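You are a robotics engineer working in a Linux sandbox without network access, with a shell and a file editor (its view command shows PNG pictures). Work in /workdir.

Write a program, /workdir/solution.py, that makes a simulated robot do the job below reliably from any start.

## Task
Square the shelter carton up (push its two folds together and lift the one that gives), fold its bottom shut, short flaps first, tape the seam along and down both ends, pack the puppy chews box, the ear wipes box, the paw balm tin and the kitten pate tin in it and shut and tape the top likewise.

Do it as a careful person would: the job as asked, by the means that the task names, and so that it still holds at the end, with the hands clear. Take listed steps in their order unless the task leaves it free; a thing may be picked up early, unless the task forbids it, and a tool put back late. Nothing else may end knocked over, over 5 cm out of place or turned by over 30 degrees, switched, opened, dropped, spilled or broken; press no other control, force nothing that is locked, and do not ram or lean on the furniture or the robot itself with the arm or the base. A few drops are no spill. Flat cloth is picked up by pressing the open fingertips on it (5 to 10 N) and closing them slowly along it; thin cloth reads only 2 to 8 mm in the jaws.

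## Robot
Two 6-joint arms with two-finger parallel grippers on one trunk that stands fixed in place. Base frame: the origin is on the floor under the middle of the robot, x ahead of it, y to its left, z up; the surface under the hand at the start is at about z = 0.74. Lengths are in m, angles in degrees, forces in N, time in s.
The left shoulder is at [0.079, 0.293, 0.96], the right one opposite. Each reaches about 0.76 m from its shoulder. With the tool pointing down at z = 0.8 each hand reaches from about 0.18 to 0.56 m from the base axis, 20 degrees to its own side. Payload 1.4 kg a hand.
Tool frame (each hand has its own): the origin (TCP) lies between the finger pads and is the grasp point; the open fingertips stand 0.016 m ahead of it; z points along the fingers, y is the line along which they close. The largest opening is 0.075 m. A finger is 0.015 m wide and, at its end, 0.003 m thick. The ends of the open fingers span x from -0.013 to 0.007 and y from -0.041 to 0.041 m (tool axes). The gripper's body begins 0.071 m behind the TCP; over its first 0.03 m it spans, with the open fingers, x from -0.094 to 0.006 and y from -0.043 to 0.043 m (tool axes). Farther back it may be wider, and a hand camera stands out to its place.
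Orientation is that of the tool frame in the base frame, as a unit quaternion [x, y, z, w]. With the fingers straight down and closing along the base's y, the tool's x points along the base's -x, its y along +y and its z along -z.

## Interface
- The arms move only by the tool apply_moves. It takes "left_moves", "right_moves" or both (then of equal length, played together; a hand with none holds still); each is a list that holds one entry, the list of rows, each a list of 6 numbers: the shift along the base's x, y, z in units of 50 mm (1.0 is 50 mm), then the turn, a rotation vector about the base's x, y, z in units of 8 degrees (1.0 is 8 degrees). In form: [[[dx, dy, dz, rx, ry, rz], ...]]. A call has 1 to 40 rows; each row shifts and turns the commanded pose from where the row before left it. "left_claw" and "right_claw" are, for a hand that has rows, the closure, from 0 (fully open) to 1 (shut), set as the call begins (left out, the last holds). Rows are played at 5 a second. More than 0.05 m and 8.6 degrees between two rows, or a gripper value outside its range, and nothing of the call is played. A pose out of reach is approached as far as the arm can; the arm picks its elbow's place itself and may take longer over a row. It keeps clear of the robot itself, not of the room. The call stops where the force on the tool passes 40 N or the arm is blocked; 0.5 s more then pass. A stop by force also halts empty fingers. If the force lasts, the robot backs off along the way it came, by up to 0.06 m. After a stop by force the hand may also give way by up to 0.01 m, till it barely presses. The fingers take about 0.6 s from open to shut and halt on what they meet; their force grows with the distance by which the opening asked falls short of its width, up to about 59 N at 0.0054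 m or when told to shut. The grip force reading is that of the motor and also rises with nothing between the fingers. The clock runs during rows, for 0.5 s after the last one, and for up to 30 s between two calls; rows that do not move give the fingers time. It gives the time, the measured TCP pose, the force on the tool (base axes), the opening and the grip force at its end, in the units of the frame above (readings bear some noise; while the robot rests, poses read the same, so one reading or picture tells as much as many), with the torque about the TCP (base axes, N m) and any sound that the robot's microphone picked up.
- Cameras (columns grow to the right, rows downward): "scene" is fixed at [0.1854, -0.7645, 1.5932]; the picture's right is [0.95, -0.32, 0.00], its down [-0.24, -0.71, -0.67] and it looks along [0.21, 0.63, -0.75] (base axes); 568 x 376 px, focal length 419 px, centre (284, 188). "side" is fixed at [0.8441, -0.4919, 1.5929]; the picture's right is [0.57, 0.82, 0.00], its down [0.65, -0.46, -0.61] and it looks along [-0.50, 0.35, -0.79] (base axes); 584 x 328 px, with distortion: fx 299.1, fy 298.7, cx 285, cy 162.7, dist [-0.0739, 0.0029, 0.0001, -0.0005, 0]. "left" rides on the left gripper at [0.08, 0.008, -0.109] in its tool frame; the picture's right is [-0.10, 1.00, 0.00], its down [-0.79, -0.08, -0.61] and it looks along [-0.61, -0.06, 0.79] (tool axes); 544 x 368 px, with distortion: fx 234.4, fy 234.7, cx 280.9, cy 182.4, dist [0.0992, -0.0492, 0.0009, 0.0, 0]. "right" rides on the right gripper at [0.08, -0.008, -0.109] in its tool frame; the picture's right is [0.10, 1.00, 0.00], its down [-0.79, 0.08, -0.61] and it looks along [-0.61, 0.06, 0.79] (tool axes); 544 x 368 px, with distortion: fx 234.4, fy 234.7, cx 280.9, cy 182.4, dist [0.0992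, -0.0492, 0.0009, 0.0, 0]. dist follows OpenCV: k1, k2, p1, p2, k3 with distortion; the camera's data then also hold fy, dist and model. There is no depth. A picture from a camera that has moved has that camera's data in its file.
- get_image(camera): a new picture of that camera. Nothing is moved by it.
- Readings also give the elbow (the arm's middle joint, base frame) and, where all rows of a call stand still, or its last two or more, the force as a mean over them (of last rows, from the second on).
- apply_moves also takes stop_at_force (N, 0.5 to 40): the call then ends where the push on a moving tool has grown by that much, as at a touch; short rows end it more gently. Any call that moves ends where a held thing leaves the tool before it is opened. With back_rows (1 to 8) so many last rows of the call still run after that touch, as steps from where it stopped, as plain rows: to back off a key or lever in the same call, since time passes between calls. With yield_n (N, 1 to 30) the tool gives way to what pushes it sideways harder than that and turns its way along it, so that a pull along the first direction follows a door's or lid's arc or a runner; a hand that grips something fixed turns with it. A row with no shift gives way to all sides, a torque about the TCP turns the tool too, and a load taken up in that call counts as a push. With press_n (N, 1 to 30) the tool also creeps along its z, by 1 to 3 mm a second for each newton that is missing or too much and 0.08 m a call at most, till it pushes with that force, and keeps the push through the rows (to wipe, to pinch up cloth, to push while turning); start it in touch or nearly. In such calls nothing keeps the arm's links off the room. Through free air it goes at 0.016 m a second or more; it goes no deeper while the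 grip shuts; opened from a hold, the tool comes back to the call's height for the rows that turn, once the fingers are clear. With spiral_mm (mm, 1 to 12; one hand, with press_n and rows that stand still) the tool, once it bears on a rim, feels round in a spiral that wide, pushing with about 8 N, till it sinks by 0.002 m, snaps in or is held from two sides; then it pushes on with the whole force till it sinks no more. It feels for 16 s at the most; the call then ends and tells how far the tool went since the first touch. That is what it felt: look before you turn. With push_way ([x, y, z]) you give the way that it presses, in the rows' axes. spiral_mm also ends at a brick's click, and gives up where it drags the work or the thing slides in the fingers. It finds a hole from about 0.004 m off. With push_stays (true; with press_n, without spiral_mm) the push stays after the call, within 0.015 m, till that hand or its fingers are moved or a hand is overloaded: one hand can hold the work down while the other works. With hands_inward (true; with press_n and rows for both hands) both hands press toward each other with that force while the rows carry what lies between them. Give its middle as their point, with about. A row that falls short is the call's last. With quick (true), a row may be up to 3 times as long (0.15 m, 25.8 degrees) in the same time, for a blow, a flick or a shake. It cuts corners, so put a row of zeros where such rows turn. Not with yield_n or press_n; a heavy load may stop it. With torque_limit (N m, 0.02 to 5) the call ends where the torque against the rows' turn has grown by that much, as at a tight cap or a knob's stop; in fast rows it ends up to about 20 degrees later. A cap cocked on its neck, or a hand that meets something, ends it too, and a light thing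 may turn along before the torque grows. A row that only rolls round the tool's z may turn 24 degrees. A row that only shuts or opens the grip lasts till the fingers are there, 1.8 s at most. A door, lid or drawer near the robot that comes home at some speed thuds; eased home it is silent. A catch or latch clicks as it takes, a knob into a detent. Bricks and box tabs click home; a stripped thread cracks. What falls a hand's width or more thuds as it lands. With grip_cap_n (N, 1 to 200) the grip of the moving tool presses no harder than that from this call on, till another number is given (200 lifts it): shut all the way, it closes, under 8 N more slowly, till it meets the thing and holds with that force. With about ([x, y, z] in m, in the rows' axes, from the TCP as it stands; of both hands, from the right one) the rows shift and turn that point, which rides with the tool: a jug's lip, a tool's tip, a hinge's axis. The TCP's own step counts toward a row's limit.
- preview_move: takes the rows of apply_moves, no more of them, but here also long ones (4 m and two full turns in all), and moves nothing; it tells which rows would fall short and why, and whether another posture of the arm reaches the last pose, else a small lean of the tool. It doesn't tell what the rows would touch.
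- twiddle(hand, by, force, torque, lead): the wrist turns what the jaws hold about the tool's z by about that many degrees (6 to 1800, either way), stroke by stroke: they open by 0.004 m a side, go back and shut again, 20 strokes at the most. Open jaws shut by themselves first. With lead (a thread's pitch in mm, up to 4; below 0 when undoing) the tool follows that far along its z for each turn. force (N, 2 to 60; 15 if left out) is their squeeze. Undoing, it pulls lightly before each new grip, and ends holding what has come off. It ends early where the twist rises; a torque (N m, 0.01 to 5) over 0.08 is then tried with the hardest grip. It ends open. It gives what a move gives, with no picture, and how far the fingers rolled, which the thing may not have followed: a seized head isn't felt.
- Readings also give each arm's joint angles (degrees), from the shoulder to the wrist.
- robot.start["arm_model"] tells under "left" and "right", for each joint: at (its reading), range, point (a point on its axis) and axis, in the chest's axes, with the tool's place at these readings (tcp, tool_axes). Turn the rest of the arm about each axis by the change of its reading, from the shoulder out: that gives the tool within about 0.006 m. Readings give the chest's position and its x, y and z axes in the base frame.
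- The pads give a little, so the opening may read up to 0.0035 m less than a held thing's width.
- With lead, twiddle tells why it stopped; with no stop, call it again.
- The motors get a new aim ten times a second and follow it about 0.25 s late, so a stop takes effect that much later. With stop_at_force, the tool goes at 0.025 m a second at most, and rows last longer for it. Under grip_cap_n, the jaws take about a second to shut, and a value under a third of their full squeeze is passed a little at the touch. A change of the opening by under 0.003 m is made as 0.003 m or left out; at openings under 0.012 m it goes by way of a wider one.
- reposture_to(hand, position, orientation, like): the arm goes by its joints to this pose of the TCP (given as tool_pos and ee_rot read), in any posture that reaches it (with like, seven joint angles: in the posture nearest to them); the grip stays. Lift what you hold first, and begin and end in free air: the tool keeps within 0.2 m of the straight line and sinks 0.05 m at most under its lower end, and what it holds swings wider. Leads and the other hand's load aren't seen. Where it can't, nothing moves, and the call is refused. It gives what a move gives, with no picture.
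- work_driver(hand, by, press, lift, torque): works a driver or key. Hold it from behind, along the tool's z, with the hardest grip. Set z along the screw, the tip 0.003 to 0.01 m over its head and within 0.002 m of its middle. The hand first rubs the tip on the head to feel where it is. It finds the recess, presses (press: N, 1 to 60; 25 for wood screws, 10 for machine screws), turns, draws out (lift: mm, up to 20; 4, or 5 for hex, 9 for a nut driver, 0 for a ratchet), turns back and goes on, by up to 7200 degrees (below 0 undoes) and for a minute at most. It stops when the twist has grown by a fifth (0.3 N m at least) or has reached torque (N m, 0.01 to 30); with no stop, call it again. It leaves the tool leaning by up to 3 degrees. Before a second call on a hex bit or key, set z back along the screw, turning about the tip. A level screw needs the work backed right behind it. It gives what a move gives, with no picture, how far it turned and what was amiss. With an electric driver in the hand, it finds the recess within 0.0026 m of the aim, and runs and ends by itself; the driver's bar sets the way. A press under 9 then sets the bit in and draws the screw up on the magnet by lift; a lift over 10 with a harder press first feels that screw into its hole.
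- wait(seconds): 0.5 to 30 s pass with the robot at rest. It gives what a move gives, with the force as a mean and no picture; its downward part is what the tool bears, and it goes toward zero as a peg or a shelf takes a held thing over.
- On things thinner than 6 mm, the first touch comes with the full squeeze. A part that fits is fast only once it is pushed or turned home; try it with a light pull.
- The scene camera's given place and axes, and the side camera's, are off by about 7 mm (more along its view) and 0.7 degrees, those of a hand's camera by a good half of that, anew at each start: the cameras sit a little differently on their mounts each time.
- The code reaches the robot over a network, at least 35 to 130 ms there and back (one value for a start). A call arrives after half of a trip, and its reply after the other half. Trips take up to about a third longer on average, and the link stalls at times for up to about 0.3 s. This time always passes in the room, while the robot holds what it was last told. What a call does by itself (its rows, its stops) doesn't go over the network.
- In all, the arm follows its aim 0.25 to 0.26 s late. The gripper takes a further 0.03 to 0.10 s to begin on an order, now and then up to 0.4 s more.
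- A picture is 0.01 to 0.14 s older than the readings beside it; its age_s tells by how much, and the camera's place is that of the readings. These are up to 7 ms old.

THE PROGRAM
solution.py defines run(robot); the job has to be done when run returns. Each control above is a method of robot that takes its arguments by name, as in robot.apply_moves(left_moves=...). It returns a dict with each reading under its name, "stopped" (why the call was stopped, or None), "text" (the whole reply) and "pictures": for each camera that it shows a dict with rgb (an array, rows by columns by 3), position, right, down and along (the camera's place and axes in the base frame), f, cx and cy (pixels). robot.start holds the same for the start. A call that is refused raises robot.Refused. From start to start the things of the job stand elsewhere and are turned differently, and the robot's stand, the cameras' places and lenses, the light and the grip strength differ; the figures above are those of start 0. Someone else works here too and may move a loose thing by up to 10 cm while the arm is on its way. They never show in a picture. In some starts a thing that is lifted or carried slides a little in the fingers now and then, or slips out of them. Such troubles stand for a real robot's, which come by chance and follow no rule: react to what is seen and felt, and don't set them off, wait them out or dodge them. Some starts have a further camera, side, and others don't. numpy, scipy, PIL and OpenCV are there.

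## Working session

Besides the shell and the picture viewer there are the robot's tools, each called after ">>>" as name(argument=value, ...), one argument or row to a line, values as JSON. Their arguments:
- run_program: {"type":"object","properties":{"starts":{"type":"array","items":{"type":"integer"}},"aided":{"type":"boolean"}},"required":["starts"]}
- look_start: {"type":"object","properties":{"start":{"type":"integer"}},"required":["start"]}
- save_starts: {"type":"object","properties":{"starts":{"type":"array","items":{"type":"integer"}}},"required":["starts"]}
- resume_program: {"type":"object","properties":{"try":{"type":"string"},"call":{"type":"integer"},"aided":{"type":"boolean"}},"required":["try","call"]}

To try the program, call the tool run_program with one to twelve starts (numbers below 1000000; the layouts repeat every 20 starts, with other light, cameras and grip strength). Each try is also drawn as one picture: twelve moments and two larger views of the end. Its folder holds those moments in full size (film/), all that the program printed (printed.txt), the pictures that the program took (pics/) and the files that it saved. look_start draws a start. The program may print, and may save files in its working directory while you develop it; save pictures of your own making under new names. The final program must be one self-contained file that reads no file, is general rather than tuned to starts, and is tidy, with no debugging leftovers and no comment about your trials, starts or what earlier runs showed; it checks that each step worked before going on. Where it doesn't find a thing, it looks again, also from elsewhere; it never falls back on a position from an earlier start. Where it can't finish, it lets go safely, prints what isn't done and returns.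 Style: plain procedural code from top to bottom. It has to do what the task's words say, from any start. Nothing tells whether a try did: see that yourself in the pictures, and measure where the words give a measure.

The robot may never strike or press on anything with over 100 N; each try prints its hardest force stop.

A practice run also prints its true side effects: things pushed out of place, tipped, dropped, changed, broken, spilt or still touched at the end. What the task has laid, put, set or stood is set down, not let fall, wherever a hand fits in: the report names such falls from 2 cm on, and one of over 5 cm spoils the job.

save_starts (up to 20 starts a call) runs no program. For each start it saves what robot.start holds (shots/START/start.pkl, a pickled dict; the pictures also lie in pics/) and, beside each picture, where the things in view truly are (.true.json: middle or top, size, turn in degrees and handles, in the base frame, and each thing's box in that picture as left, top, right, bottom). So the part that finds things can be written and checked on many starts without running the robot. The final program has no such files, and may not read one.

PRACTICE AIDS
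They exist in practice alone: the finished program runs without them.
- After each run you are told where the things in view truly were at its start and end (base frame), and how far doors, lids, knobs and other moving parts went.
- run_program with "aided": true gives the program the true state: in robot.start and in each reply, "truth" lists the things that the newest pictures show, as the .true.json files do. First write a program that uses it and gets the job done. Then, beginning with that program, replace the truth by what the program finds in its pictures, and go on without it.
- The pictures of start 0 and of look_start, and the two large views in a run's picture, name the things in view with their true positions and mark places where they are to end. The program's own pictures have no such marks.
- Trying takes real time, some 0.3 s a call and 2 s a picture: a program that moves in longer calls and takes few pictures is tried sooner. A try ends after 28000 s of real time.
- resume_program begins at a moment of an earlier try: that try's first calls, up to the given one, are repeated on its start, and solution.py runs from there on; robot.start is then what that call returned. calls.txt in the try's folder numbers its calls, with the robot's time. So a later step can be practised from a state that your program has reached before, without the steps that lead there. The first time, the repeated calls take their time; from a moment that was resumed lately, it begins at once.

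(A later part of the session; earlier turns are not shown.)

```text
truly, at the start (base frame, m): shelter carton middle [0.421, -0.128, 0.742], turned -71.0 degrees; puppy chews box middle [0.363, 0.118, 0.757], turned -179.0 degrees; shelter carton inside top [0.379, -0.142, 0.818], turned -71.0 degrees; ear wipes box middle [0.416, 0.223, 0.753], turned -166.0 degrees; paw balm tin middle [0.503, 0.268, 0.755], turned -110.0 degrees; kitten pate tin middle [0.55, 0.102, 0.757], turned 112.0 degrees; shelter carton left bottom flap middle [0.329, -0.123, 0.748], turned to 0.0 degrees (shut 90.0, open 0.0); shelter carton front bottom flap middle [0.337, -0.157, 0.742], turned to 0.0 degrees (shut 90.0, open 0.0); treat tube middle [0.337, 0.371, 0.781], turned -82.0 degrees; shelter carton left wall middle [0.409, -0.095, 0.748], turned to 2.0 degrees (shut 90.0, open 0.0); treat tube middle [0.447, 0.376, 0.781], turned -79.0 degrees; shelter carton back bottom flap middle [0.387, -0.299, 0.751], turned to 0.0 degrees (shut 90.0, open 0.0); shelter carton left top flap middle [0.49, -0.066, 0.748], turned to 0.0 degrees (shut 90.0, open 0.0); shelter carton back wall middle [0.471, -0.269, 0.751], turned to 178.0 degrees (shut 90.0, open 0.0); shelter carton front top flap middle [0.505, -0.098, 0.742], turned to 0.0 degrees (shut 90.0, open 0.0); shelter carton right bottom flap middle [0.402, -0.33, 0.744], turned to -0.0 degrees (shut 90.0, open 0.0)
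truly, at the end (base frame, m): shelter carton middle [0.475, -0.134, 0.792], turned -52.0 degrees; puppy chews box middle [0.42, -0.117, 0.764], turned 34.0 degrees; shelter carton inside top [0.414, -0.181, 0.748], turned -52.0 degrees; ear wipes box middle [0.476, -0.187, 0.76], turned -144.0 degrees; paw balm tin middle [0.374, -0.169, 0.762], turned -19.0 degrees; kitten pate tin middle [0.42, -0.21, 0.763], turned 28.0 degrees; shelter carton left top flap middle [0.37, -0.123, 0.839], turned to 90.0 degrees (shut 90.0, open 0.0); shelter carton left wall middle [0.346, -0.093, 0.792], turned to 89.4 degrees (shut 90.0, open 0.0); shelter carton back top flap middle [0.384, -0.206, 0.843], turned to 90.3 degrees (shut 90.0, open 0.0); shelter carton front top flap middle [0.444, -0.158, 0.843], turned to 90.3 degrees (shut 90.0, open 0.0); shelter carton left bottom flap middle [0.37, -0.123, 0.745], turned to 89.7 degrees (shut 90.0, open 0.0); shelter carton back wall middle [0.354, -0.229, 0.792], turned to 90.6 degrees (shut 90.0, open 0.0); shelter carton right top flap middle [0.459, -0.24, 0.839], turned to 90.1 degrees (shut 90.0, open 0.0); shelter carton back bottom flap middle [0.384, -0.206, 0.742], turned to 90.0 degrees (shut 90.0, open 0.0); shelter carton front bottom flap middle [0.444, -0.158, 0.742], turned to 90.0 degrees (shut 90.0, open 0.0); shelter carton right wall middle [0.482, -0.271, 0.792], turned to 89.4 degrees (shut 90.0, open 0.0)
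truly, parts that move: shelter carton left bottom flap turns from 90 (shut) to 0 (open) degrees: 0 at the start, 0 to 155.3 on the way, 89.7 at the end; shelter carton front bottom flap turns from 90 (shut) to 0 (open) degrees: 0 at the start, -0.4 to 90.4 on the way, 90 at the end; shelter carton left wall turns from 90 (shut) to 0 (open) degrees: 2 at the start, 2 to 135 on the way, 89.4 at the end; shelter carton back bottom flap turns from 90 (shut) to 0 (open) degrees: 0 at the start, -0.9 to 90.3 on the way, 90 at the end; shelter carton left top flap turns from 90 (shut) to 0 (open) degrees: 0 at the start, -4.2 to 138.7 on the way, 90 at the end; shelter carton back wall turns from 90 (shut) to 0 (open) degrees: 178 at the start, 45 to 178 on the way, 90.6 at the end; shelter carton front top flap turns from 90 (shut) to 0 (open) degrees: 0 at the start, -1.8 to 90.3 on the way, 90.3 at the end; shelter carton right bottom flap turns from 90 (shut) to 0 (open) degrees: -0 at the start, -0 to 154.6 on the way, 89.7 at the end

start 617: the program ran to its end; ended at 1150 s after 548 calls; force stops 0; side effects: none; picture: runs/107_start617/film.png
truly, at the start (base frame, m): shelter carton middle [0.472, -0.051, 0.742], turned -85.0 degrees; puppy chews box middle [0.444, 0.123, 0.757], turned -167.0 degrees; shelter carton inside top [0.428, -0.055, 0.818], turned -85.0 degrees; ear wipes box middle [0.48, 0.302, 0.753], turned -33.0 degrees; paw balm tin middle [0.608, 0.119, 0.755], turned -97.0 degrees; kitten pate tin middle [0.347, 0.239, 0.757], turned -154.0 degrees; treat tube middle [0.337, 0.409, 0.781], turned -82.0 degrees; shelter carton left bottom flap middle [0.384, -0.023, 0.748], turned to 0.0 degrees (shut 90.0, open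 0.0); shelter carton front bottom flap middle [0.384, -0.059, 0.742], turned to 0.0 degrees (shut 90.0, open 0.0); treat tube middle [0.447, 0.414, 0.781], turned -79.0 degrees; shelter carton left wall middle [0.469, -0.016, 0.748], turned to 2.0 degrees (shut 90.0, open 0.0); shelter carton back bottom flap middle [0.396, -0.208, 0.751], turned to 0.0 degrees (shut 90.0, open 0.0); shelter carton right bottom flap middle [0.403, -0.243, 0.744], turned to -0.0 degrees (shut 90.0, open 0.0); treat tube middle [0.559, 0.403, 0.781], turned -93.0 degrees; shelter carton left top flap middle [0.554, -0.009, 0.748], turned to 0.0 degrees (shut 90.0, open 0.0); shelter carton back wall middle [0.485, -0.2, 0.751], turned to 178.0 degrees (shut 90.0, open 0.0)
truly, at the end (base frame, m): shelter carton middle [0.474, -0.139, 0.792], turned -52.0 degrees; puppy chews box middle [0.417, -0.122, 0.764], turned 31.0 degrees; shelter carton inside top [0.413, -0.186, 0.748], turned -52.0 degrees; ear wipes box middle [0.472, -0.193, 0.76], turned -142.0 degrees; paw balm tin middle [0.368, -0.173, 0.762], turned -67.0 degrees; kitten pate tin middle [0.414, -0.22, 0.763], turned -82.0 degrees; shelter carton left top flap middle [0.369, -0.128, 0.839], turned to 90.0 degrees (shut 90.0, open 0.0); shelter carton left wall middle [0.345, -0.098, 0.792], turned to 89.6 degrees (shut 90.0, open 0.0); shelter carton back top flap middle [0.383, -0.21, 0.843], turned to 90.3 degrees (shut 90.0, open 0.0); shelter carton front top flap middle [0.444, -0.163, 0.843], turned to 90.3 degrees (shut 90.0, open 0.0); shelter carton left bottom flap middle [0.369, -0.128, 0.745], turned to 89.7 degrees (shut 90.0, open 0.0); shelter carton back wall middle [0.353, -0.234, 0.792], turned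 to 90.4 degrees (shut 90.0, open 0.0); shelter carton right top flap middle [0.458, -0.245, 0.839], turned to 90.0 degrees (shut 90.0, open 0.0); shelter carton back bottom flap middle [0.383, -0.21, 0.742], turned to 90.0 degrees (shut 90.0, open 0.0); shelter carton front bottom flap middle [0.444, -0.163, 0.742], turned to 90.0 degrees (shut 90.0, open 0.0); shelter carton right wall middle [0.482, -0.275, 0.792], turned to 89.6 degrees (shut 90.0, open 0.0)
truly, parts that move: shelter carton left bottom flap turns from 90 (shut) to 0 (open) degrees: 0 at the start, 0 to 155.6 on the way, 89.7 at the end; shelter carton front bottom flap turns from 90 (shut) to 0 (open) degrees: 0 at the start, 0 to 90.4 on the way, 90 at the end; shelter carton left wall turns from 90 (shut) to 0 (open) degrees: 2 at the start, 2 to 135 on the way, 89.6 at the end; shelter carton back bottom flap turns from 90 (shut) to 0 (open) degrees: 0 at the start, -0.2 to 90.3 on the way, 90 at the end; shelter carton right bottom flap turns from 90 (shut) to 0 (open) degrees: -0 at the start, -0 to 154.5 on the way, 89.7 at the end; shelter carton left top flap turns from 90 (shut) to 0 (open) degrees: 0 at the start, -1.6 to 138.6 on the way, 90 at the end; shelter carton back wall turns from 90 (shut) to 0 (open) degrees: 178 at the start, 45 to 178 on the way, 90.4 at the end; shelter carton front top flap turns from 90 (shut) to 0 (open) degrees: 0 at the start, -0.2 to 90.3 on the way, 90.3 at the end

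start 618: the program ran to its end; ended at 1162 s after 546 calls; force stops 0; side effects: none; picture: runs/107_start618/film.png
truly, at the start (base frame, m): shelter carton middle [0.472, -0.173, 0.742], turned -126.0 degrees; puppy chews box middle [0.49, 0.182, 0.757], turned 55.0 degrees; shelter carton inside top [0.436, -0.147, 0.818], turned -126.0 degrees; ear wipes box middle [0.34, 0.042, 0.753], turned 151.0 degrees; paw balm tin middle [0.506, 0.022, 0.755], turned 160.0 degrees; kitten pate tin middle [0.339, 0.143, 0.757], turned -67.0 degrees; shelter carton back bottom flap middle [0.311, -0.241, 0.751], turned to 0.0 degrees (shut 90.0, open 0.0); shelter carton front bottom flap middle [0.4, -0.12, 0.742], turned to 0.0 degrees (shut 90.0, open 0.0); shelter carton left bottom flap middle [0.424, -0.095, 0.748], turned to 0.0 degrees (shut 90.0, open 0.0); shelter carton back wall middle [0.383, -0.294, 0.751], turned to 178.0 degrees (shut 90.0, open 0.0); shelter carton right bottom flap middle [0.294, -0.272, 0.744], turned to -0.0 degrees (shut 90.0, open 0.0); shelter carton left wall middle [0.493, -0.145, 0.748], turned to 2.0 degrees (shut 90.0, open 0.0); shelter carton right wall middle [0.362, -0.322, 0.744], turned to 2.0 degrees (shut 90.0, open 0.0); treat tube middle [0.355, 0.317, 0.781], turned -87.0 degrees; shelter carton back top flap middle [0.454, -0.347, 0.751], turned to 0.0 degrees (shut 90.0, open 0.0); shelter carton front top flap middle [0.543, -0.226, 0.742], turned to 0.0 degrees (shut 90.0, open 0.0)
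truly, at the end (base frame, m): shelter carton middle [0.478, -0.131, 0.792], turned -53.0 degrees; puppy chews box middle [0.418, -0.114, 0.764], turned 33.0 degrees; shelter carton inside top [0.416, -0.177, 0.748], turned -53.0 degrees; ear wipes box middle [0.475, -0.185, 0.76], turned 36.0 degrees; paw balm tin middle [0.371, -0.169, 0.762], turned -111.0 degrees; kitten pate tin middle [0.411, -0.209, 0.763], turned 127.0 degrees; shelter carton left top flap middle [0.373, -0.118, 0.839], turned to 90.3 degrees (shut 90.0, open 0.0); shelter carton left wall middle [0.349, -0.088, 0.792], turned to 89.4 degrees (shut 90.0, open 0.0); shelter carton back top flap middle [0.386, -0.201, 0.843], turned to 90.3 degrees (shut 90.0, open 0.0); shelter carton front top flap middle [0.447, -0.153, 0.843], turned to 90.3 degrees (shut 90.0, open 0.0); shelter carton left bottom flap middle [0.373, -0.118, 0.745], turned to 89.7 degrees (shut 90.0, open 0.0); shelter carton back wall middle [0.356, -0.224, 0.792], turned to 90.6 degrees (shut 90.0, open 0.0); shelter carton back bottom flap middle [0.386, -0.201, 0.742], turned to 90.0 degrees (shut 90.0, open 0.0); shelter carton front bottom flap middle [0.447, -0.153, 0.742], turned to 90.0 degrees (shut 90.0, open 0.0); red tape gun middle [0.466, -0.554, 0.769], turned 2.0 degrees; treat tube middle [0.355, 0.317, 0.781], turned -87.0 degrees
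truly, parts that move: shelter carton back bottom flap turns from 90 (shut) to 0 (open) degrees: 0 at the start, 0 to 90.4 on the way, 90 at the end; shelter carton front bottom flap turns from 90 (shut) to 0 (open) degrees: 0 at the start, 0 to 90.4 on the way, 90 at the end; shelter carton left bottom flap turns from 90 (shut) to 0 (open) degrees: 0 at the start, 0 to 153.9 on the way, 89.7 at the end; shelter carton back wall turns from 90 (shut) to 0 (open) degrees: 178 at the start, 45 to 178 on the way, 90.6 at the end; shelter carton right bottom flap turns from 90 (shut) to 0 (open) degrees: -0 at the start, -0 to 154.9 on the way, 89.8 at the end; shelter carton left wall turns from 90 (shut) to 0 (open) degrees: 2 at the start, 2 to 135 on the way, 89.4 at the end; shelter carton right wall turns from 90 (shut) to 0 (open) degrees: 2 at the start, 2 to 135 on the way, 89.4 at the end; shelter carton back top flap turns from 90 (shut) to 0 (open) degrees: 0 at the start, -0.1 to 90.4 on the way, 90.3 at the end

start 619: the program ran to its end; ended at 1061 s after 498 calls; force stops 0; side effects: none; picture: runs/107_start619/film.png
truly, at the start (base frame, m): shelter carton middle [0.331, -0.218, 0.742], turned -82.0 degrees; puppy chews box middle [0.287, 0.02, 0.757], turned -150.0 degrees; shelter carton inside top [0.287, -0.224, 0.818], turned -82.0 degrees; ear wipes box middle [0.409, 0.184, 0.753], turned 84.0 degrees; paw balm tin middle [0.391, 0.096, 0.755], turned -149.0 degrees; kitten pate tin middle [0.466, -0.004, 0.757], turned 49.0 degrees; keeper cap middle [0.276, 0.43, 0.749], turned -96.0 degrees; treat tube middle [0.256, 0.29, 0.781], turned -86.0 degrees; treat tube middle [0.366, 0.287, 0.781], turned -83.0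 degrees; spinner base middle [0.41, 0.538, 0.756], turned -89.0 degrees; shelter carton left wall middle [0.326, -0.183, 0.748], turned to 2.0 degrees (shut 90.0, open 0.0); treat tube middle [0.477, 0.27, 0.781], turned -97.0 degrees; shelter carton left bottom flap middle [0.242, -0.195, 0.748], turned to 0.0 degrees (shut 90.0, open 0.0); shelter carton front bottom flap middle [0.243, -0.23, 0.742], turned to 0.0 degrees (shut 90.0, open 0.0); shelter carton back wall middle [0.352, -0.367, 0.751], turned to 178.0 degrees (shut 90.0, open 0.0); shelter carton left top flap middle [0.41, -0.172, 0.748], turned to 0.0 degrees (shut 90.0, open 0.0)
truly, at the end (base frame, m): shelter carton middle [0.454, -0.144, 0.792], turned -53.0 degrees; puppy chews box middle [0.396, -0.123, 0.764], turned -147.0 degrees; shelter carton inside top [0.392, -0.19, 0.748], turned -53.0 degrees; ear wipes box middle [0.452, -0.187, 0.76], turned -143.0 degrees; paw balm tin middle [0.349, -0.182, 0.762], turned -61.0 degrees; kitten pate tin middle [0.397, -0.225, 0.763], turned -115.0 degrees; shelter carton left top flap middle [0.349, -0.132, 0.839], turned to 90.0 degrees (shut 90.0, open 0.0); shelter carton left wall middle [0.325, -0.102, 0.792], turned to 89.3 degrees (shut 90.0, open 0.0); shelter carton back top flap middle [0.362, -0.215, 0.843], turned to 90.2 degrees (shut 90.0, open 0.0); shelter carton front top flap middle [0.423, -0.167, 0.843], turned to 90.3 degrees (shut 90.0, open 0.0); shelter carton left bottom flap middle [0.349, -0.132, 0.745], turned to 89.7 degrees (shut 90.0, open 0.0); shelter carton back wall middle [0.332, -0.238, 0.792], turned to 90.7 degrees (shut 90.0, open 0.0); shelter carton right top flap middle [0.437, -0.25, 0.839], turned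 to 90.0 degrees (shut 90.0, open 0.0); shelter carton back bottom flap middle [0.362, -0.215, 0.742], turned to 90.0 degrees (shut 90.0, open 0.0); shelter carton front bottom flap middle [0.423, -0.167, 0.742], turned to 90.0 degrees (shut 90.0, open 0.0); shelter carton right wall middle [0.46, -0.281, 0.792], turned to 89.3 degrees (shut 90.0, open 0.0)
truly, parts that move: shelter carton left wall turns from 90 (shut) to 0 (open) degrees: 2 at the start, 2 to 135 on the way, 89.3 at the end; shelter carton left bottom flap turns from 90 (shut) to 0 (open) degrees: 0 at the start, 0 to 155.9 on the way, 89.7 at the end; shelter carton front bottom flap turns from 90 (shut) to 0 (open) degrees: 0 at the start, -1.5 to 90.3 on the way, 90 at the end; shelter carton back wall turns from 90 (shut) to 0 (open) degrees: 178 at the start, 45 to 178 on the way, 90.7 at the end; shelter carton left top flap turns from 90 (shut) to 0 (open) degrees: 0 at the start, -1.5 to 138.6 on the way, 90 at the end; shelter carton right bottom flap turns from 90 (shut) to 0 (open) degrees: -0 at the start, -0 to 154 on the way, 89.7 at the end; shelter carton back bottom flap turns from 90 (shut) to 0 (open) degrees: 0 at the start, -1.5 to 90.3 on the way, 90 at the end; shelter carton right wall turns from 90 (shut) to 0 (open) degrees: 2 at the start, 2 to 135 on the way, 89.3 at the end
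```

```bash
cd /workdir; for d in runs/107_*; do echo "$(basename $d): $(grep -c DISPLACED $d/sum.txt) displaced; $(grep -o 'SLIPPED.*\|![0-9]* [a-z_]* stopped.\{0,70\}\|FAIL.*\|END.*' $d/sum.txt | cut -c1-150 | tr '\n' ';') $(cat $d/printed.txt | cut -c1-100)"; done
```

```text
107_start608: 1 displaced; !366 lower_in stopped: stopped in row 5 (right hand): the force on the tool changed ;END @542 t1195; 
107_start610: 1 displaced; END @508 t1064; 
107_start611: 0 displaced; END @523 t1104; 
107_start612: 1 displaced; END @526 t1170; 
107_start613: 0 displaced; END @479 t1022; 
107_start614: 0 displaced; END @491 t1051; 
107_start615: 0 displaced; END @497 t1054; 
107_start616: 0 displaced; END @501 t1101; 
107_start617: 0 displaced; SLIPPED tape gun;END @548 t1150; 
107_start618: 4 displaced; END @546 t1162; 
107_start619: 0 displaced; END @498 t1061; 
107_start621: 2 displaced; !386 lower_in stopped: stopped in row 5 (right hand): the force on the tool changed ;END @565 t1223; 
```

```bash
cd /workdir && ls src && wc -l src/* && cat build.py
```

```text
a_base.py
b_move.py
c_see.py
d_survey.py
e_things.py
f_look.py
g_goods.py
h_gun.py
i_carton.py
j_tape.py
k_run.py
   272 src/a_base.py
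   190 src/b_move.py
   237 src/c_see.py
   149 src/d_survey.py
   145 src/e_things.py
   192 src/f_look.py
   265 src/g_goods.py
   187 src/h_gun.py
   403 src/i_carton.py
   216 src/j_tape.py
    86 src/k_run.py
  2342 total
"""build.py final | build.py LAST [extra.py] | build.py LAST [extra.py] from=RUN step=K (or call=N first=K)"""
import sys,glob,pickle,base64,re,py_compile
a=[x for x in sys.argv[1:] if '=' not in x]; o=dict(x.split('=') for x in sys.argv[1:] if '=' in x)
s=''.join(open(f).read() for f in sorted(glob.glob('/workdir/src/*.py')))
def states(d):
    with open(d+'/states.pkl','rb') as f:
        while True:
            try: yield pickle.load(f)
            except EOFError: return
if a[0]!='final':
    s+=open('/workdir/dev/dbg.py').read()+f'LAST = {a[0]}\n'
    if 'from' in o:
        opts=[]
        for i,name in enumerate(o['from'].split(',')):
          for d in sorted(glob.glob('/workdir/runs/'+(name.replace('_','_start') if '_' in name else name+'_*'))):
            hit=[e for e in states(d) if (e[1]==int(o['step']) if 'step' in o else e[0]==int(o['call'].split(',')[i]))]
            if not hit: continue
            n,k,st=hit[-1]; clock=[float(l.split()[1]) for l in open(d+'/calls.txt') if l.startswith(f'{n} ')][0]
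            opts.append((clock,n,st)); print('resume',d.split('/')[-1],'call',n)
        s+=f"FIRST = {o.get('first',o.get('step',99))}\nRESUME = {base64.b64encode(pickle.dumps(opts))!r}\n"
    for f in a[1:]: s+=open(f).read()
open('/workdir/solution.py','w').write(s); py_compile.compile('/workdir/solution.py',doraise=True)
```

```bash
cd /workdir && python3 build.py final && wc solution.py && cat src/g_goods.py && cat src/k_run.py
```

```text
  2342  15112 114043 solution.py


# ---------------------------------------------------------------- handling the goods

# Where each good goes: to the right of the carton's middle, and away from the robot.
SLOTS = {'puppy chews box': (-0.05, 0.037), 'ear wipes box': (0.039, 0.04),
         'paw balm tin': (-0.04, -0.025), 'kitten pate tin': (0.03, -0.02)}
GRIPS = {'box': 15, 'tin': 25}
TILTS, LEANS = (0, 10, -10, 20, -20, 30, -30, -42), (0, 8, -8, 15, -15)


def raised(pose, height):
    return pose[0] + height * Z, pose[1]


def drawn_back(pose, distance):
    """The pose moved up between the fingers."""
    closing = pose[1][:, 1]
    return pose[0] + distance * unit(Z - closing[2] * closing), pose[1]


def withdrawn(hand, distance):
    """The hand's pose drawn back by this distance, or by as much of it as the arm can."""
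    poses = [drawn_back(tool(hand), share * distance) for share in (1, 0.7, 0.4, 0.2, 0)]
    return next((pose for pose in poses if freedom(hand, pose) > 0), poses[-1])


def hand_on_good(name, place, yaw, tilt, lean=0):
    """The tool's pose on a good: the fingers close along yaw near its top, tilted about that line and leaning along it."""
    half = half_sizes(name)
    R = turn(yaw * Z) @ turn(lean * Y) @ turn(tilt * X) @ frame(-Z, Y)
    return place + (half[2] - 0.011 - 0.4 * half[0] * abs(sin(lean))) * Z - FINGER * R[:, 2], R


def grasp_ease(hand, name, pose):
    """How well a hand can come down to this pose round a good, with room for its open fingers."""
    width, others = 2 * half_sizes(name)[0] + 0.018, things_about(name) + carton_boxes()
    score = ease(hand, [pose, drawn_back(pose, 0.05)], width, others)
    return score if score < 0 else min(score, box_gaps(arm_balls(hand, *pose, width), boxes(*others)).min() / 0.008 + 0.5)


def grasps(hand, name, place, R, tilts, leans=(0,)):
    """The ways to take a good that lies at this pose, the best first: score, hand, yaw, tilt and lean of each."""
    yaws = atan(R[1, 0], R[0, 0]) + np.arange(0, 360, 20 if is_round(name) else 180)
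    return sorted(((min(grasp_ease(hand, name, hand_on_good(name, place, yaw, tilt, lean)), 2 - abs(tilt - tilts[0]) / 50 - abs(lean) / 25),
                    hand, yaw, tilt, lean) for yaw, tilt, lean in itertools.product(yaws, tilts, leans)), reverse=True)


def good_balls(name, place, yaw):
    half = half_sizes(name)
    corners = np.column_stack([block(half - 0.013) * (0.7 if is_round(name) else 1), np.full(8, 0.013)])
    return placed(np.vstack([corners, corners * [1, 0, 1, 1]]), place, turn(yaw * Z))


def pick(name, hand, *style):
    """Takes a good from the table, if a last look shows it still in its place; tells whether the hand has it."""
    place, width = STATE['things'][name][0], 2 * half_sizes(name)[0]
    rest(OTHER[hand])
    travel(hand, drawn_back(hand_on_good(name, place, *style), 0.055), claw=claw_for(width + 0.018))
    if not spot(photograph(hand), name, place, 0.15) or np.linalg.norm(STATE['things'][name][0] - place) > 0.016:
        return False
    place = (place + STATE['things'][name][0]) / 2
    pose = hand_on_good(name, place, *style)
    if move({hand: [drawn_back(pose, 0.03), pose]}, step=0.016) and np.linalg.norm(tool(hand)[0] - pose[0]) < 0.008:
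        grip(hand, 1, pause=6, grip_cap_n=GRIPS[name.split()[-1]])
        if holds(hand, width) and opening(hand) < width + 0.005 + 0.02 * abs(sin(style[2])):
            take_up(hand, name, width, good_balls(name, place, style[0]))
            move({hand: [drawn_back(pose, 0.045)]}, step=0.016)
            return True
    grip(hand, claw_for(width + 0.018))
    move({hand: [drawn_back(pose, 0.055)]})
    return False


def free_places(name, near, yaws, zones, within=0.35):
    """Places on the table, the nearest first, each with a yaw at which a good is clear of the other things and of the zones."""
    cells = GRID[::4, ::4][on_work_strip(GRID[::4, ::4], 0.035)]
    shape = boxes(*things_about(name), *carton_boxes(), *STATE['room'][1:], CLUTTER, *zones)
    for cell in sorted(cells[np.linalg.norm(cells - near[:2], axis=1) < within], key=lambda cell: np.linalg.norm(cell - near[:2])):
        place = vec(*cell, TABLE + half_sizes(name)[2])
        yield from ((place, yaw) for yaw in yaws if box_gaps(good_balls(name, place, yaw), shape).min() > 0.015)


def drag(hands, start, end, others):
    """Presses the shut fingertips of the handiest hand on a point and draws it to another; tells whether one could."""
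    def way(hand, yaw, tilt):
        axes, pull = turn(yaw * Z) @ turn(tilt * X) @ frame(-Z, Y), 2 * unit(end - start) - 5 * Z
        return [touch(hand, point + up * Z, axes, force) for point, up, force in
                ((start, 0.04, 0 * Z), (start, 0.002, 0 * Z), (start, 0, -5 * Z), (end, 0, pull), (end, 0.002, 0 * Z), (end, 0.04, 0 * Z))]

    score, hand, *style = max((min(ease(style[0], way(*style), things=others), 2 - abs(style[2]) / 40), *style)
                              for style in itertools.product(hands, range(0, 360, 30), TILTS))
    if score > 0.3:
        rest(OTHER[hand])
        travel(hand, way(hand, *style)[0], claw=1)
        move({hand: way(hand, *style)[1:]}, step=0.01)
    return score > 0.3


def drag_good(name):
    """Drags a good to where a hand can take it well; tells whether there was a way to try."""
    (start, R), others = STATE['things'][name], things_about(name) + carton_boxes()
    yaw, shape, top = atan(R[1, 0], R[0, 0]), boxes(*others, *STATE['room'][1:]), half_sizes(name)[2] * Z
    for place, _ in free_places(name, start, [yaw], (), 0.12):
        passed = np.vstack([good_balls(name, point, yaw) for point in np.linspace(start, place, 5)[1:]])
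        if (np.linalg.norm(place - start) > 0.025 and box_gaps(passed, shape).min() > 0.003
                and any(grasps(hand, name, place, R, TILTS)[0][0] > 1 for hand in SIDE) and drag(SIDE, start + top, place + top, others)):
            STATE['things'][name] = place, R
            look_at(name)
            return True
    return False


def setting_down(name, place, yaw, tip, *style):
    """The tool's pose that sets a good down; one that stands on edge is tipped that far, so that it settles on its face."""
    half, R = half_sizes(name), turn(yaw * Z)
    (p, axes), swing = hand_on_good(name, 0 * Z, yaw, *style), turn(tip * R[:, 1])
    middle = place + R @ [-half[2] * sin(tip), 0, half[2] * (cos(tip) - 1) + half[0] * abs(sin(tip))]
    return middle + swing @ p, swing @ axes


def shift_good(name, near, zones=(), suits=lambda place, R: True):
    """Tries once to lay a good flat at a free place near a point, one that suits; tells whether there was a way to try."""
    options = sorted(grasp for hand in SIDE for grasp in grasps(hand, name, *STATE['things'][name], TILTS, LEANS))
    options = {(hand, tilt): (score, hand, yaw, tilt, lean) for score, hand, yaw, tilt, lean in options if score > 0.2}
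    if not options:
        return drag_good(name)
    plans = ((grasp, place, yaw, tip) for grasp in sorted(options.values(), reverse=True)
             for place, yaw in free_places(name, near, grasp[2] + vec(*sorted(range(-150, 181, 30), key=abs)), zones)
             for tip in ([0] if STATE['lies'][name] == FLAT else (45, -45))
             if grasp_ease(grasp[1], name, setting_down(name, place, yaw, tip, *grasp[3:])) >= 0.9 and suits(place, turn(yaw * Z)))
    plan = next(plans, None)
    if plan is None:
        return False
    (_, hand, *style), place, yaw, tip = plan
    picked = pick(name, hand, *style)
    if picked:
        pose = setting_down(name, place, yaw, tip, *style[1:])
        travel(hand, raised(pose, 0.045))
        move({hand: [raised(pose, height) for height in (0.014, 0.01, 0.006, 0.002)]}, step=0.016)
        release(0.01)
        STATE['things'][name], STATE['lies'][name] = (vec(*place[:2], TABLE + GOODS[name][1][2]), turn(yaw * Z)), FLAT
        move({hand: [drawn_back(pose, 0.06)]})
    if tip or not picked:
        look_at(name)
    return True


def free_slot(name):
    """A good's own slot, or the nearest place to it that is clear of what already lies in the carton."""
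    half, own = half_sizes(name), vec(*SLOTS[name])

    def cost(slot):
        along, across = np.abs(STATE['taken'] - slot).T
        overlaps = np.maximum(half[1] + 0.015 - along[across < half[0] - 0.004], 0)
        return overlaps.sum() / 3 + np.linalg.norm(slot - own)

    return min((vec(right, away) for right in np.arange(-0.055, 0.056, 0.001) for away in (own[1], 0.015 - own[1])), key=cost)


def way_in(name, right, away):
    """The score, tilt and poses with which the right hand can best lower a good to a slot between the upright flaps.

    It comes in upright over the seam and leans out to the slot on the way down, its camera best within the end flaps."""
    carton, half = STATE['carton'], half_sizes(name)
    along, across = seam_axes(carton)
    place = carton['middle'] + right * along + (CARD + half[2] + 0.009 - HALF_HEIGHT) * Z
    walls, ways = boxes(*carton_boxes()), []
    skews = (0, -8, 8, -16, 16) if is_round(name) else (0, -6, 6)
    for side, skew, tilt, lean in itertools.product((0, 180), skews, range(-18, 25, 6), range(-20, 21, 5)):
        way = [hand_on_good(name, place + share * away * across + height * Z, heading(carton) + side + skew, tilt, share * lean - (1 - share) * 8 * cos(side))
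               for height, share in ((0.18, 0), (0.1, 0.5), (0.04, 1), (0, 1))]
        camera = way[-1][0] + way[-1][1] @ CAMERA - carton['middle']
        score = min(ease('right', way[::3], 0.06), 1 if abs(camera @ along) < HALF_LENGTH else 0.12)
        if score > 0:
            balls = np.vstack([arm_balls('right', *pose, 2 * half[0] + 0.004) for pose in way[1:]])
            score = min(score, 0.5 + box_gaps(balls, walls).min() / 0.02)
        ways.append((score, tilt, way))
    return max(ways, key=lambda way: way[0])


def look_inside():
    """Looks down into the carton and notes which cells of its floor are taken; tells which goods show there by their colour."""
    carton = STATE['carton']
    floor = vec(*carton['middle'][:2], TABLE)
    cells = (GRID - floor[:2]) @ np.array(seam_axes(carton))[:, :2].T
    rest('left')
    pics = look_from('right', floor, around(floor, heading(carton) - 90, 88, 0.38), claw=0)
    taken, *colours, _ = top_view(pics, 0.037, 'print', *(colour for colour, _ in GOODS.values()))
    taken *= (np.abs(cells) < (HALF_LENGTH, HALF_WIDTH)).all(2)
    STATE['taken'] = cells[cv2.morphologyEx(cv2.morphologyEx(taken, cv2.MORPH_CLOSE, disc(0.01)), cv2.MORPH_OPEN, disc(0.005)) > 0]
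    return [name for name, colour in zip(GOODS, colours) if (colour * taken).sum() * CELL ** 2 > 0.00025]


def in_carton(name):
    """Whether a good has joined those in the carton: its colour shows there, or more of the floor is taken than before."""
    before = len(STATE['taken'])
    return name in look_inside() or (len(STATE['taken']) - before) * CELL ** 2 > 0.001


def find_again(name, below):
    """Finds a good that has left the hand above this point; if it has landed in the carton, it stays there."""
    STATE['things'][name] = vec(*below[:2], TABLE + 0.02), np.eye(3)
    STATE['fallen'].add(name)
    by_carton = np.linalg.norm((below - STATE['carton']['middle'])[:2]) < 0.25
    if by_carton:
        look_at_carton()
    if by_carton and upper_end(STATE['carton']) == 'top' and in_carton(name):
        del STATE['things'][name]
    else:
        look_at(name)


def lower_in(name, way):
    """Sets the good in the right hand down on the carton's floor and looks whether it is there."""
    travel('right', way[0])
    if move({'right': way[1:-1]}, step=0.02):
        move({'right': way[-1:]}, step=0.01, stop_at_force=15)
    if np.linalg.norm(tool('right')[0] - way[-1][0]) > 0.035:
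        move({'right': [pose for pose in way[::-1] if pose[0][2] > tool('right')[0][2]]})
        raise Displaced('the way into the carton is blocked')
    release(0.008)
    move({'right': way[-2::-1]})
    if name not in STATE['fallen'] and not in_carton(name):
        find_again(name, way[-1][0])


def bring_within_reach(name, tilts, need):
    """Moves a good to where the right hand can take it, or else moves another good out of the way of that."""
    handy = STATE['bench'] + [-0.065, 0.21, 0]
    if not shift_good(name, handy, suits=lambda p, R: grasps('right', name, p, R, tilts)[0][0] > need + 0.5):
        zones = [(handy, np.eye(3), (0.07, 0.11, 0.1)), (STATE['things'][name][0], np.eye(3), (0.09, 0.09, 0.1))]
        gaps = {other: box_gaps(np.r_[p, 0.04][None], boxes(*zones)).min() for other, (p, _) in STATE['things'].items() if other not in (name, GUN)}
        any(shift_good(other, STATE['things'][other][0], zones) for other in sorted(gaps, key=gaps.get) if gaps[other] < 0)


def pack(name):
    """Puts a good into the carton with the right hand; if need be both are first brought within that hand's reach.

    The longer that takes, the more awkward a hold will do."""
    if name not in STATE['things']:
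        return
    look_inside()
    if way_in(name, *free_slot(name))[0] < 0.28 and not stands_at(STATE['bench'], 0):
        with contextlib.suppress(NoPosture):
            carry_toward(STATE['bench'], 0)
    look_at(name)
    for tries in range(14):
        if STATE['lies'][name] != FLAT and tries < 4 and shift_good(name, STATE['things'][name][0]):
            continue
        ways = (way_in(name, *slot) for slot in np.linspace(free_slot(name), SLOTS[name], 3))
        _, tilt, way = choose(ways, lambda way: way[0] > 0.1, 'reach into the carton')
        tilts = tilt - math.copysign(6, tilt) * vec(0, 1, -1, 2, -2, 3, -3, 4)[:4 + max(0, tries - 2)]
        need = np.interp(tries, (2, 8), (0.7, 0.1))
        score, *grasp = grasps('right', name, *STATE['things'][name], tilts, LEANS[:1 + tries // 3 * 2])[0]
        if score < need:
            bring_within_reach(name, tilts, need)
            continue
        check_carton(0.007)
        if pick(name, *grasp):
            lower_in(name, way)
        if name not in STATE['things']:
            return
        look_at(name)
    raise Failed(f'the {name} could not be packed')


# ---------------------------------------------------------------- the job

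def begin(robot):
    start = robot.start
    STATE.update(robot=robot, reading=start, things={}, load=None, held={hand: EMPTY for hand in SIDE},
                 fallen=set(), taken=np.zeros((0, 2)), lies={name: FLAT for name in (*GOODS, GUN)},
                 aim={hand: read_pose(hand, start) for hand in SIDE}, doubt={hand: 0 for hand in SIDE},
                 arms={hand: dict(offsets=np.zeros(6), shift=np.zeros(3)) for hand in SIDE},
                 mounts={name: np.zeros(6) for name in start['pictures']})


def job():
    """The steps of the job, each with its name."""
    def shut(end):
        return [(f'fold the short {end} flaps', fold_short_flaps), (f'fold the long {end} flaps', fold_long_flaps),
                ('turn the seam toward the gun', lambda: stand_at(*STATE['taping stand'])), (f'tape the {end}', tape_seam)]

    return [('find the things', survey), ('lay the tape gun ready', park_gun), ('choose a place to work', choose_bench),
            ('make room', make_room), ('square the carton up', square_up), ('stand the carton bottom up', tip_over),
            *shut('bottom'), ('lay the carton on its side', tip_over), ('stand the carton upright', tip_over),
            *[(f'pack the {name}', functools.partial(pack, name)) for name in GOODS],
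            *shut('top'), ('put the tape gun back', put_gun_back)]


def recover_load():
    """Lifts the hands clear after something has slipped out of one, and sees what has become of it."""
    hand, name = STATE['load']['hand'], STATE['load']['name']
    place = tool(hand)[0]
    release(0.008)
    move({each: [withdrawn(each, np.clip(TABLE + 0.21 - tool(each)[0][2], 0, 0.16 if each == hand else 0.06))] for each in SIDE})
    if name == GUN:
        STATE['things'][GUN] = vec(*place[:2], TABLE + 0.07), np.eye(3)
        STATE['fallen'].add(GUN)
        look_at_carton()
    else:
        find_again(name, place)


def put_back():
    """Puts what a hand holds back where it was taken from."""
    if STATE['load']:
        hand, name, pose = (STATE['load'][key] for key in ('hand', 'name', 'origin'))
        with contextlib.suppress(Slipped):
            travel(hand, raised(pose, 0.07))
            move({hand: [pose]}, step=0.015)
        STATE['things'][name] = STATE['load']['place']
        release(0.02)
        move({hand: [withdrawn(hand, 0.07)]})


def attempt(step):
    """Does a step, and takes it up again if something slips or is moved meanwhile."""
    for _ in range(8):
        try:
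            if GUN in STATE['fallen']:
                rescue_gun()
            return step()
        except Slipped:
            recover_load()
        except Displaced:
            put_back()
            STATE['false alarm'] = shift_between(STATE['carton'], look_at_carton()) < 0.005
    return step()


def let_go(hand):
    """Frees a hand and takes it out of the way."""
    put_back()
    move({hand: [withdrawn(hand, 0.04)]})
    rest(hand)


def run(robot):
    begin(robot)
    steps = job()
    try:
        while steps:
            attempt(steps[0][1])
            steps.pop(0)
    except (Failed, robot.Refused) as trouble:
        print(f'Stopped: {trouble}. Not done: ' + ', '.join(name for name, _ in steps) + '.')
        for hand in SIDE:
            with contextlib.suppress(Failed, robot.Refused):
                let_go(hand)
```

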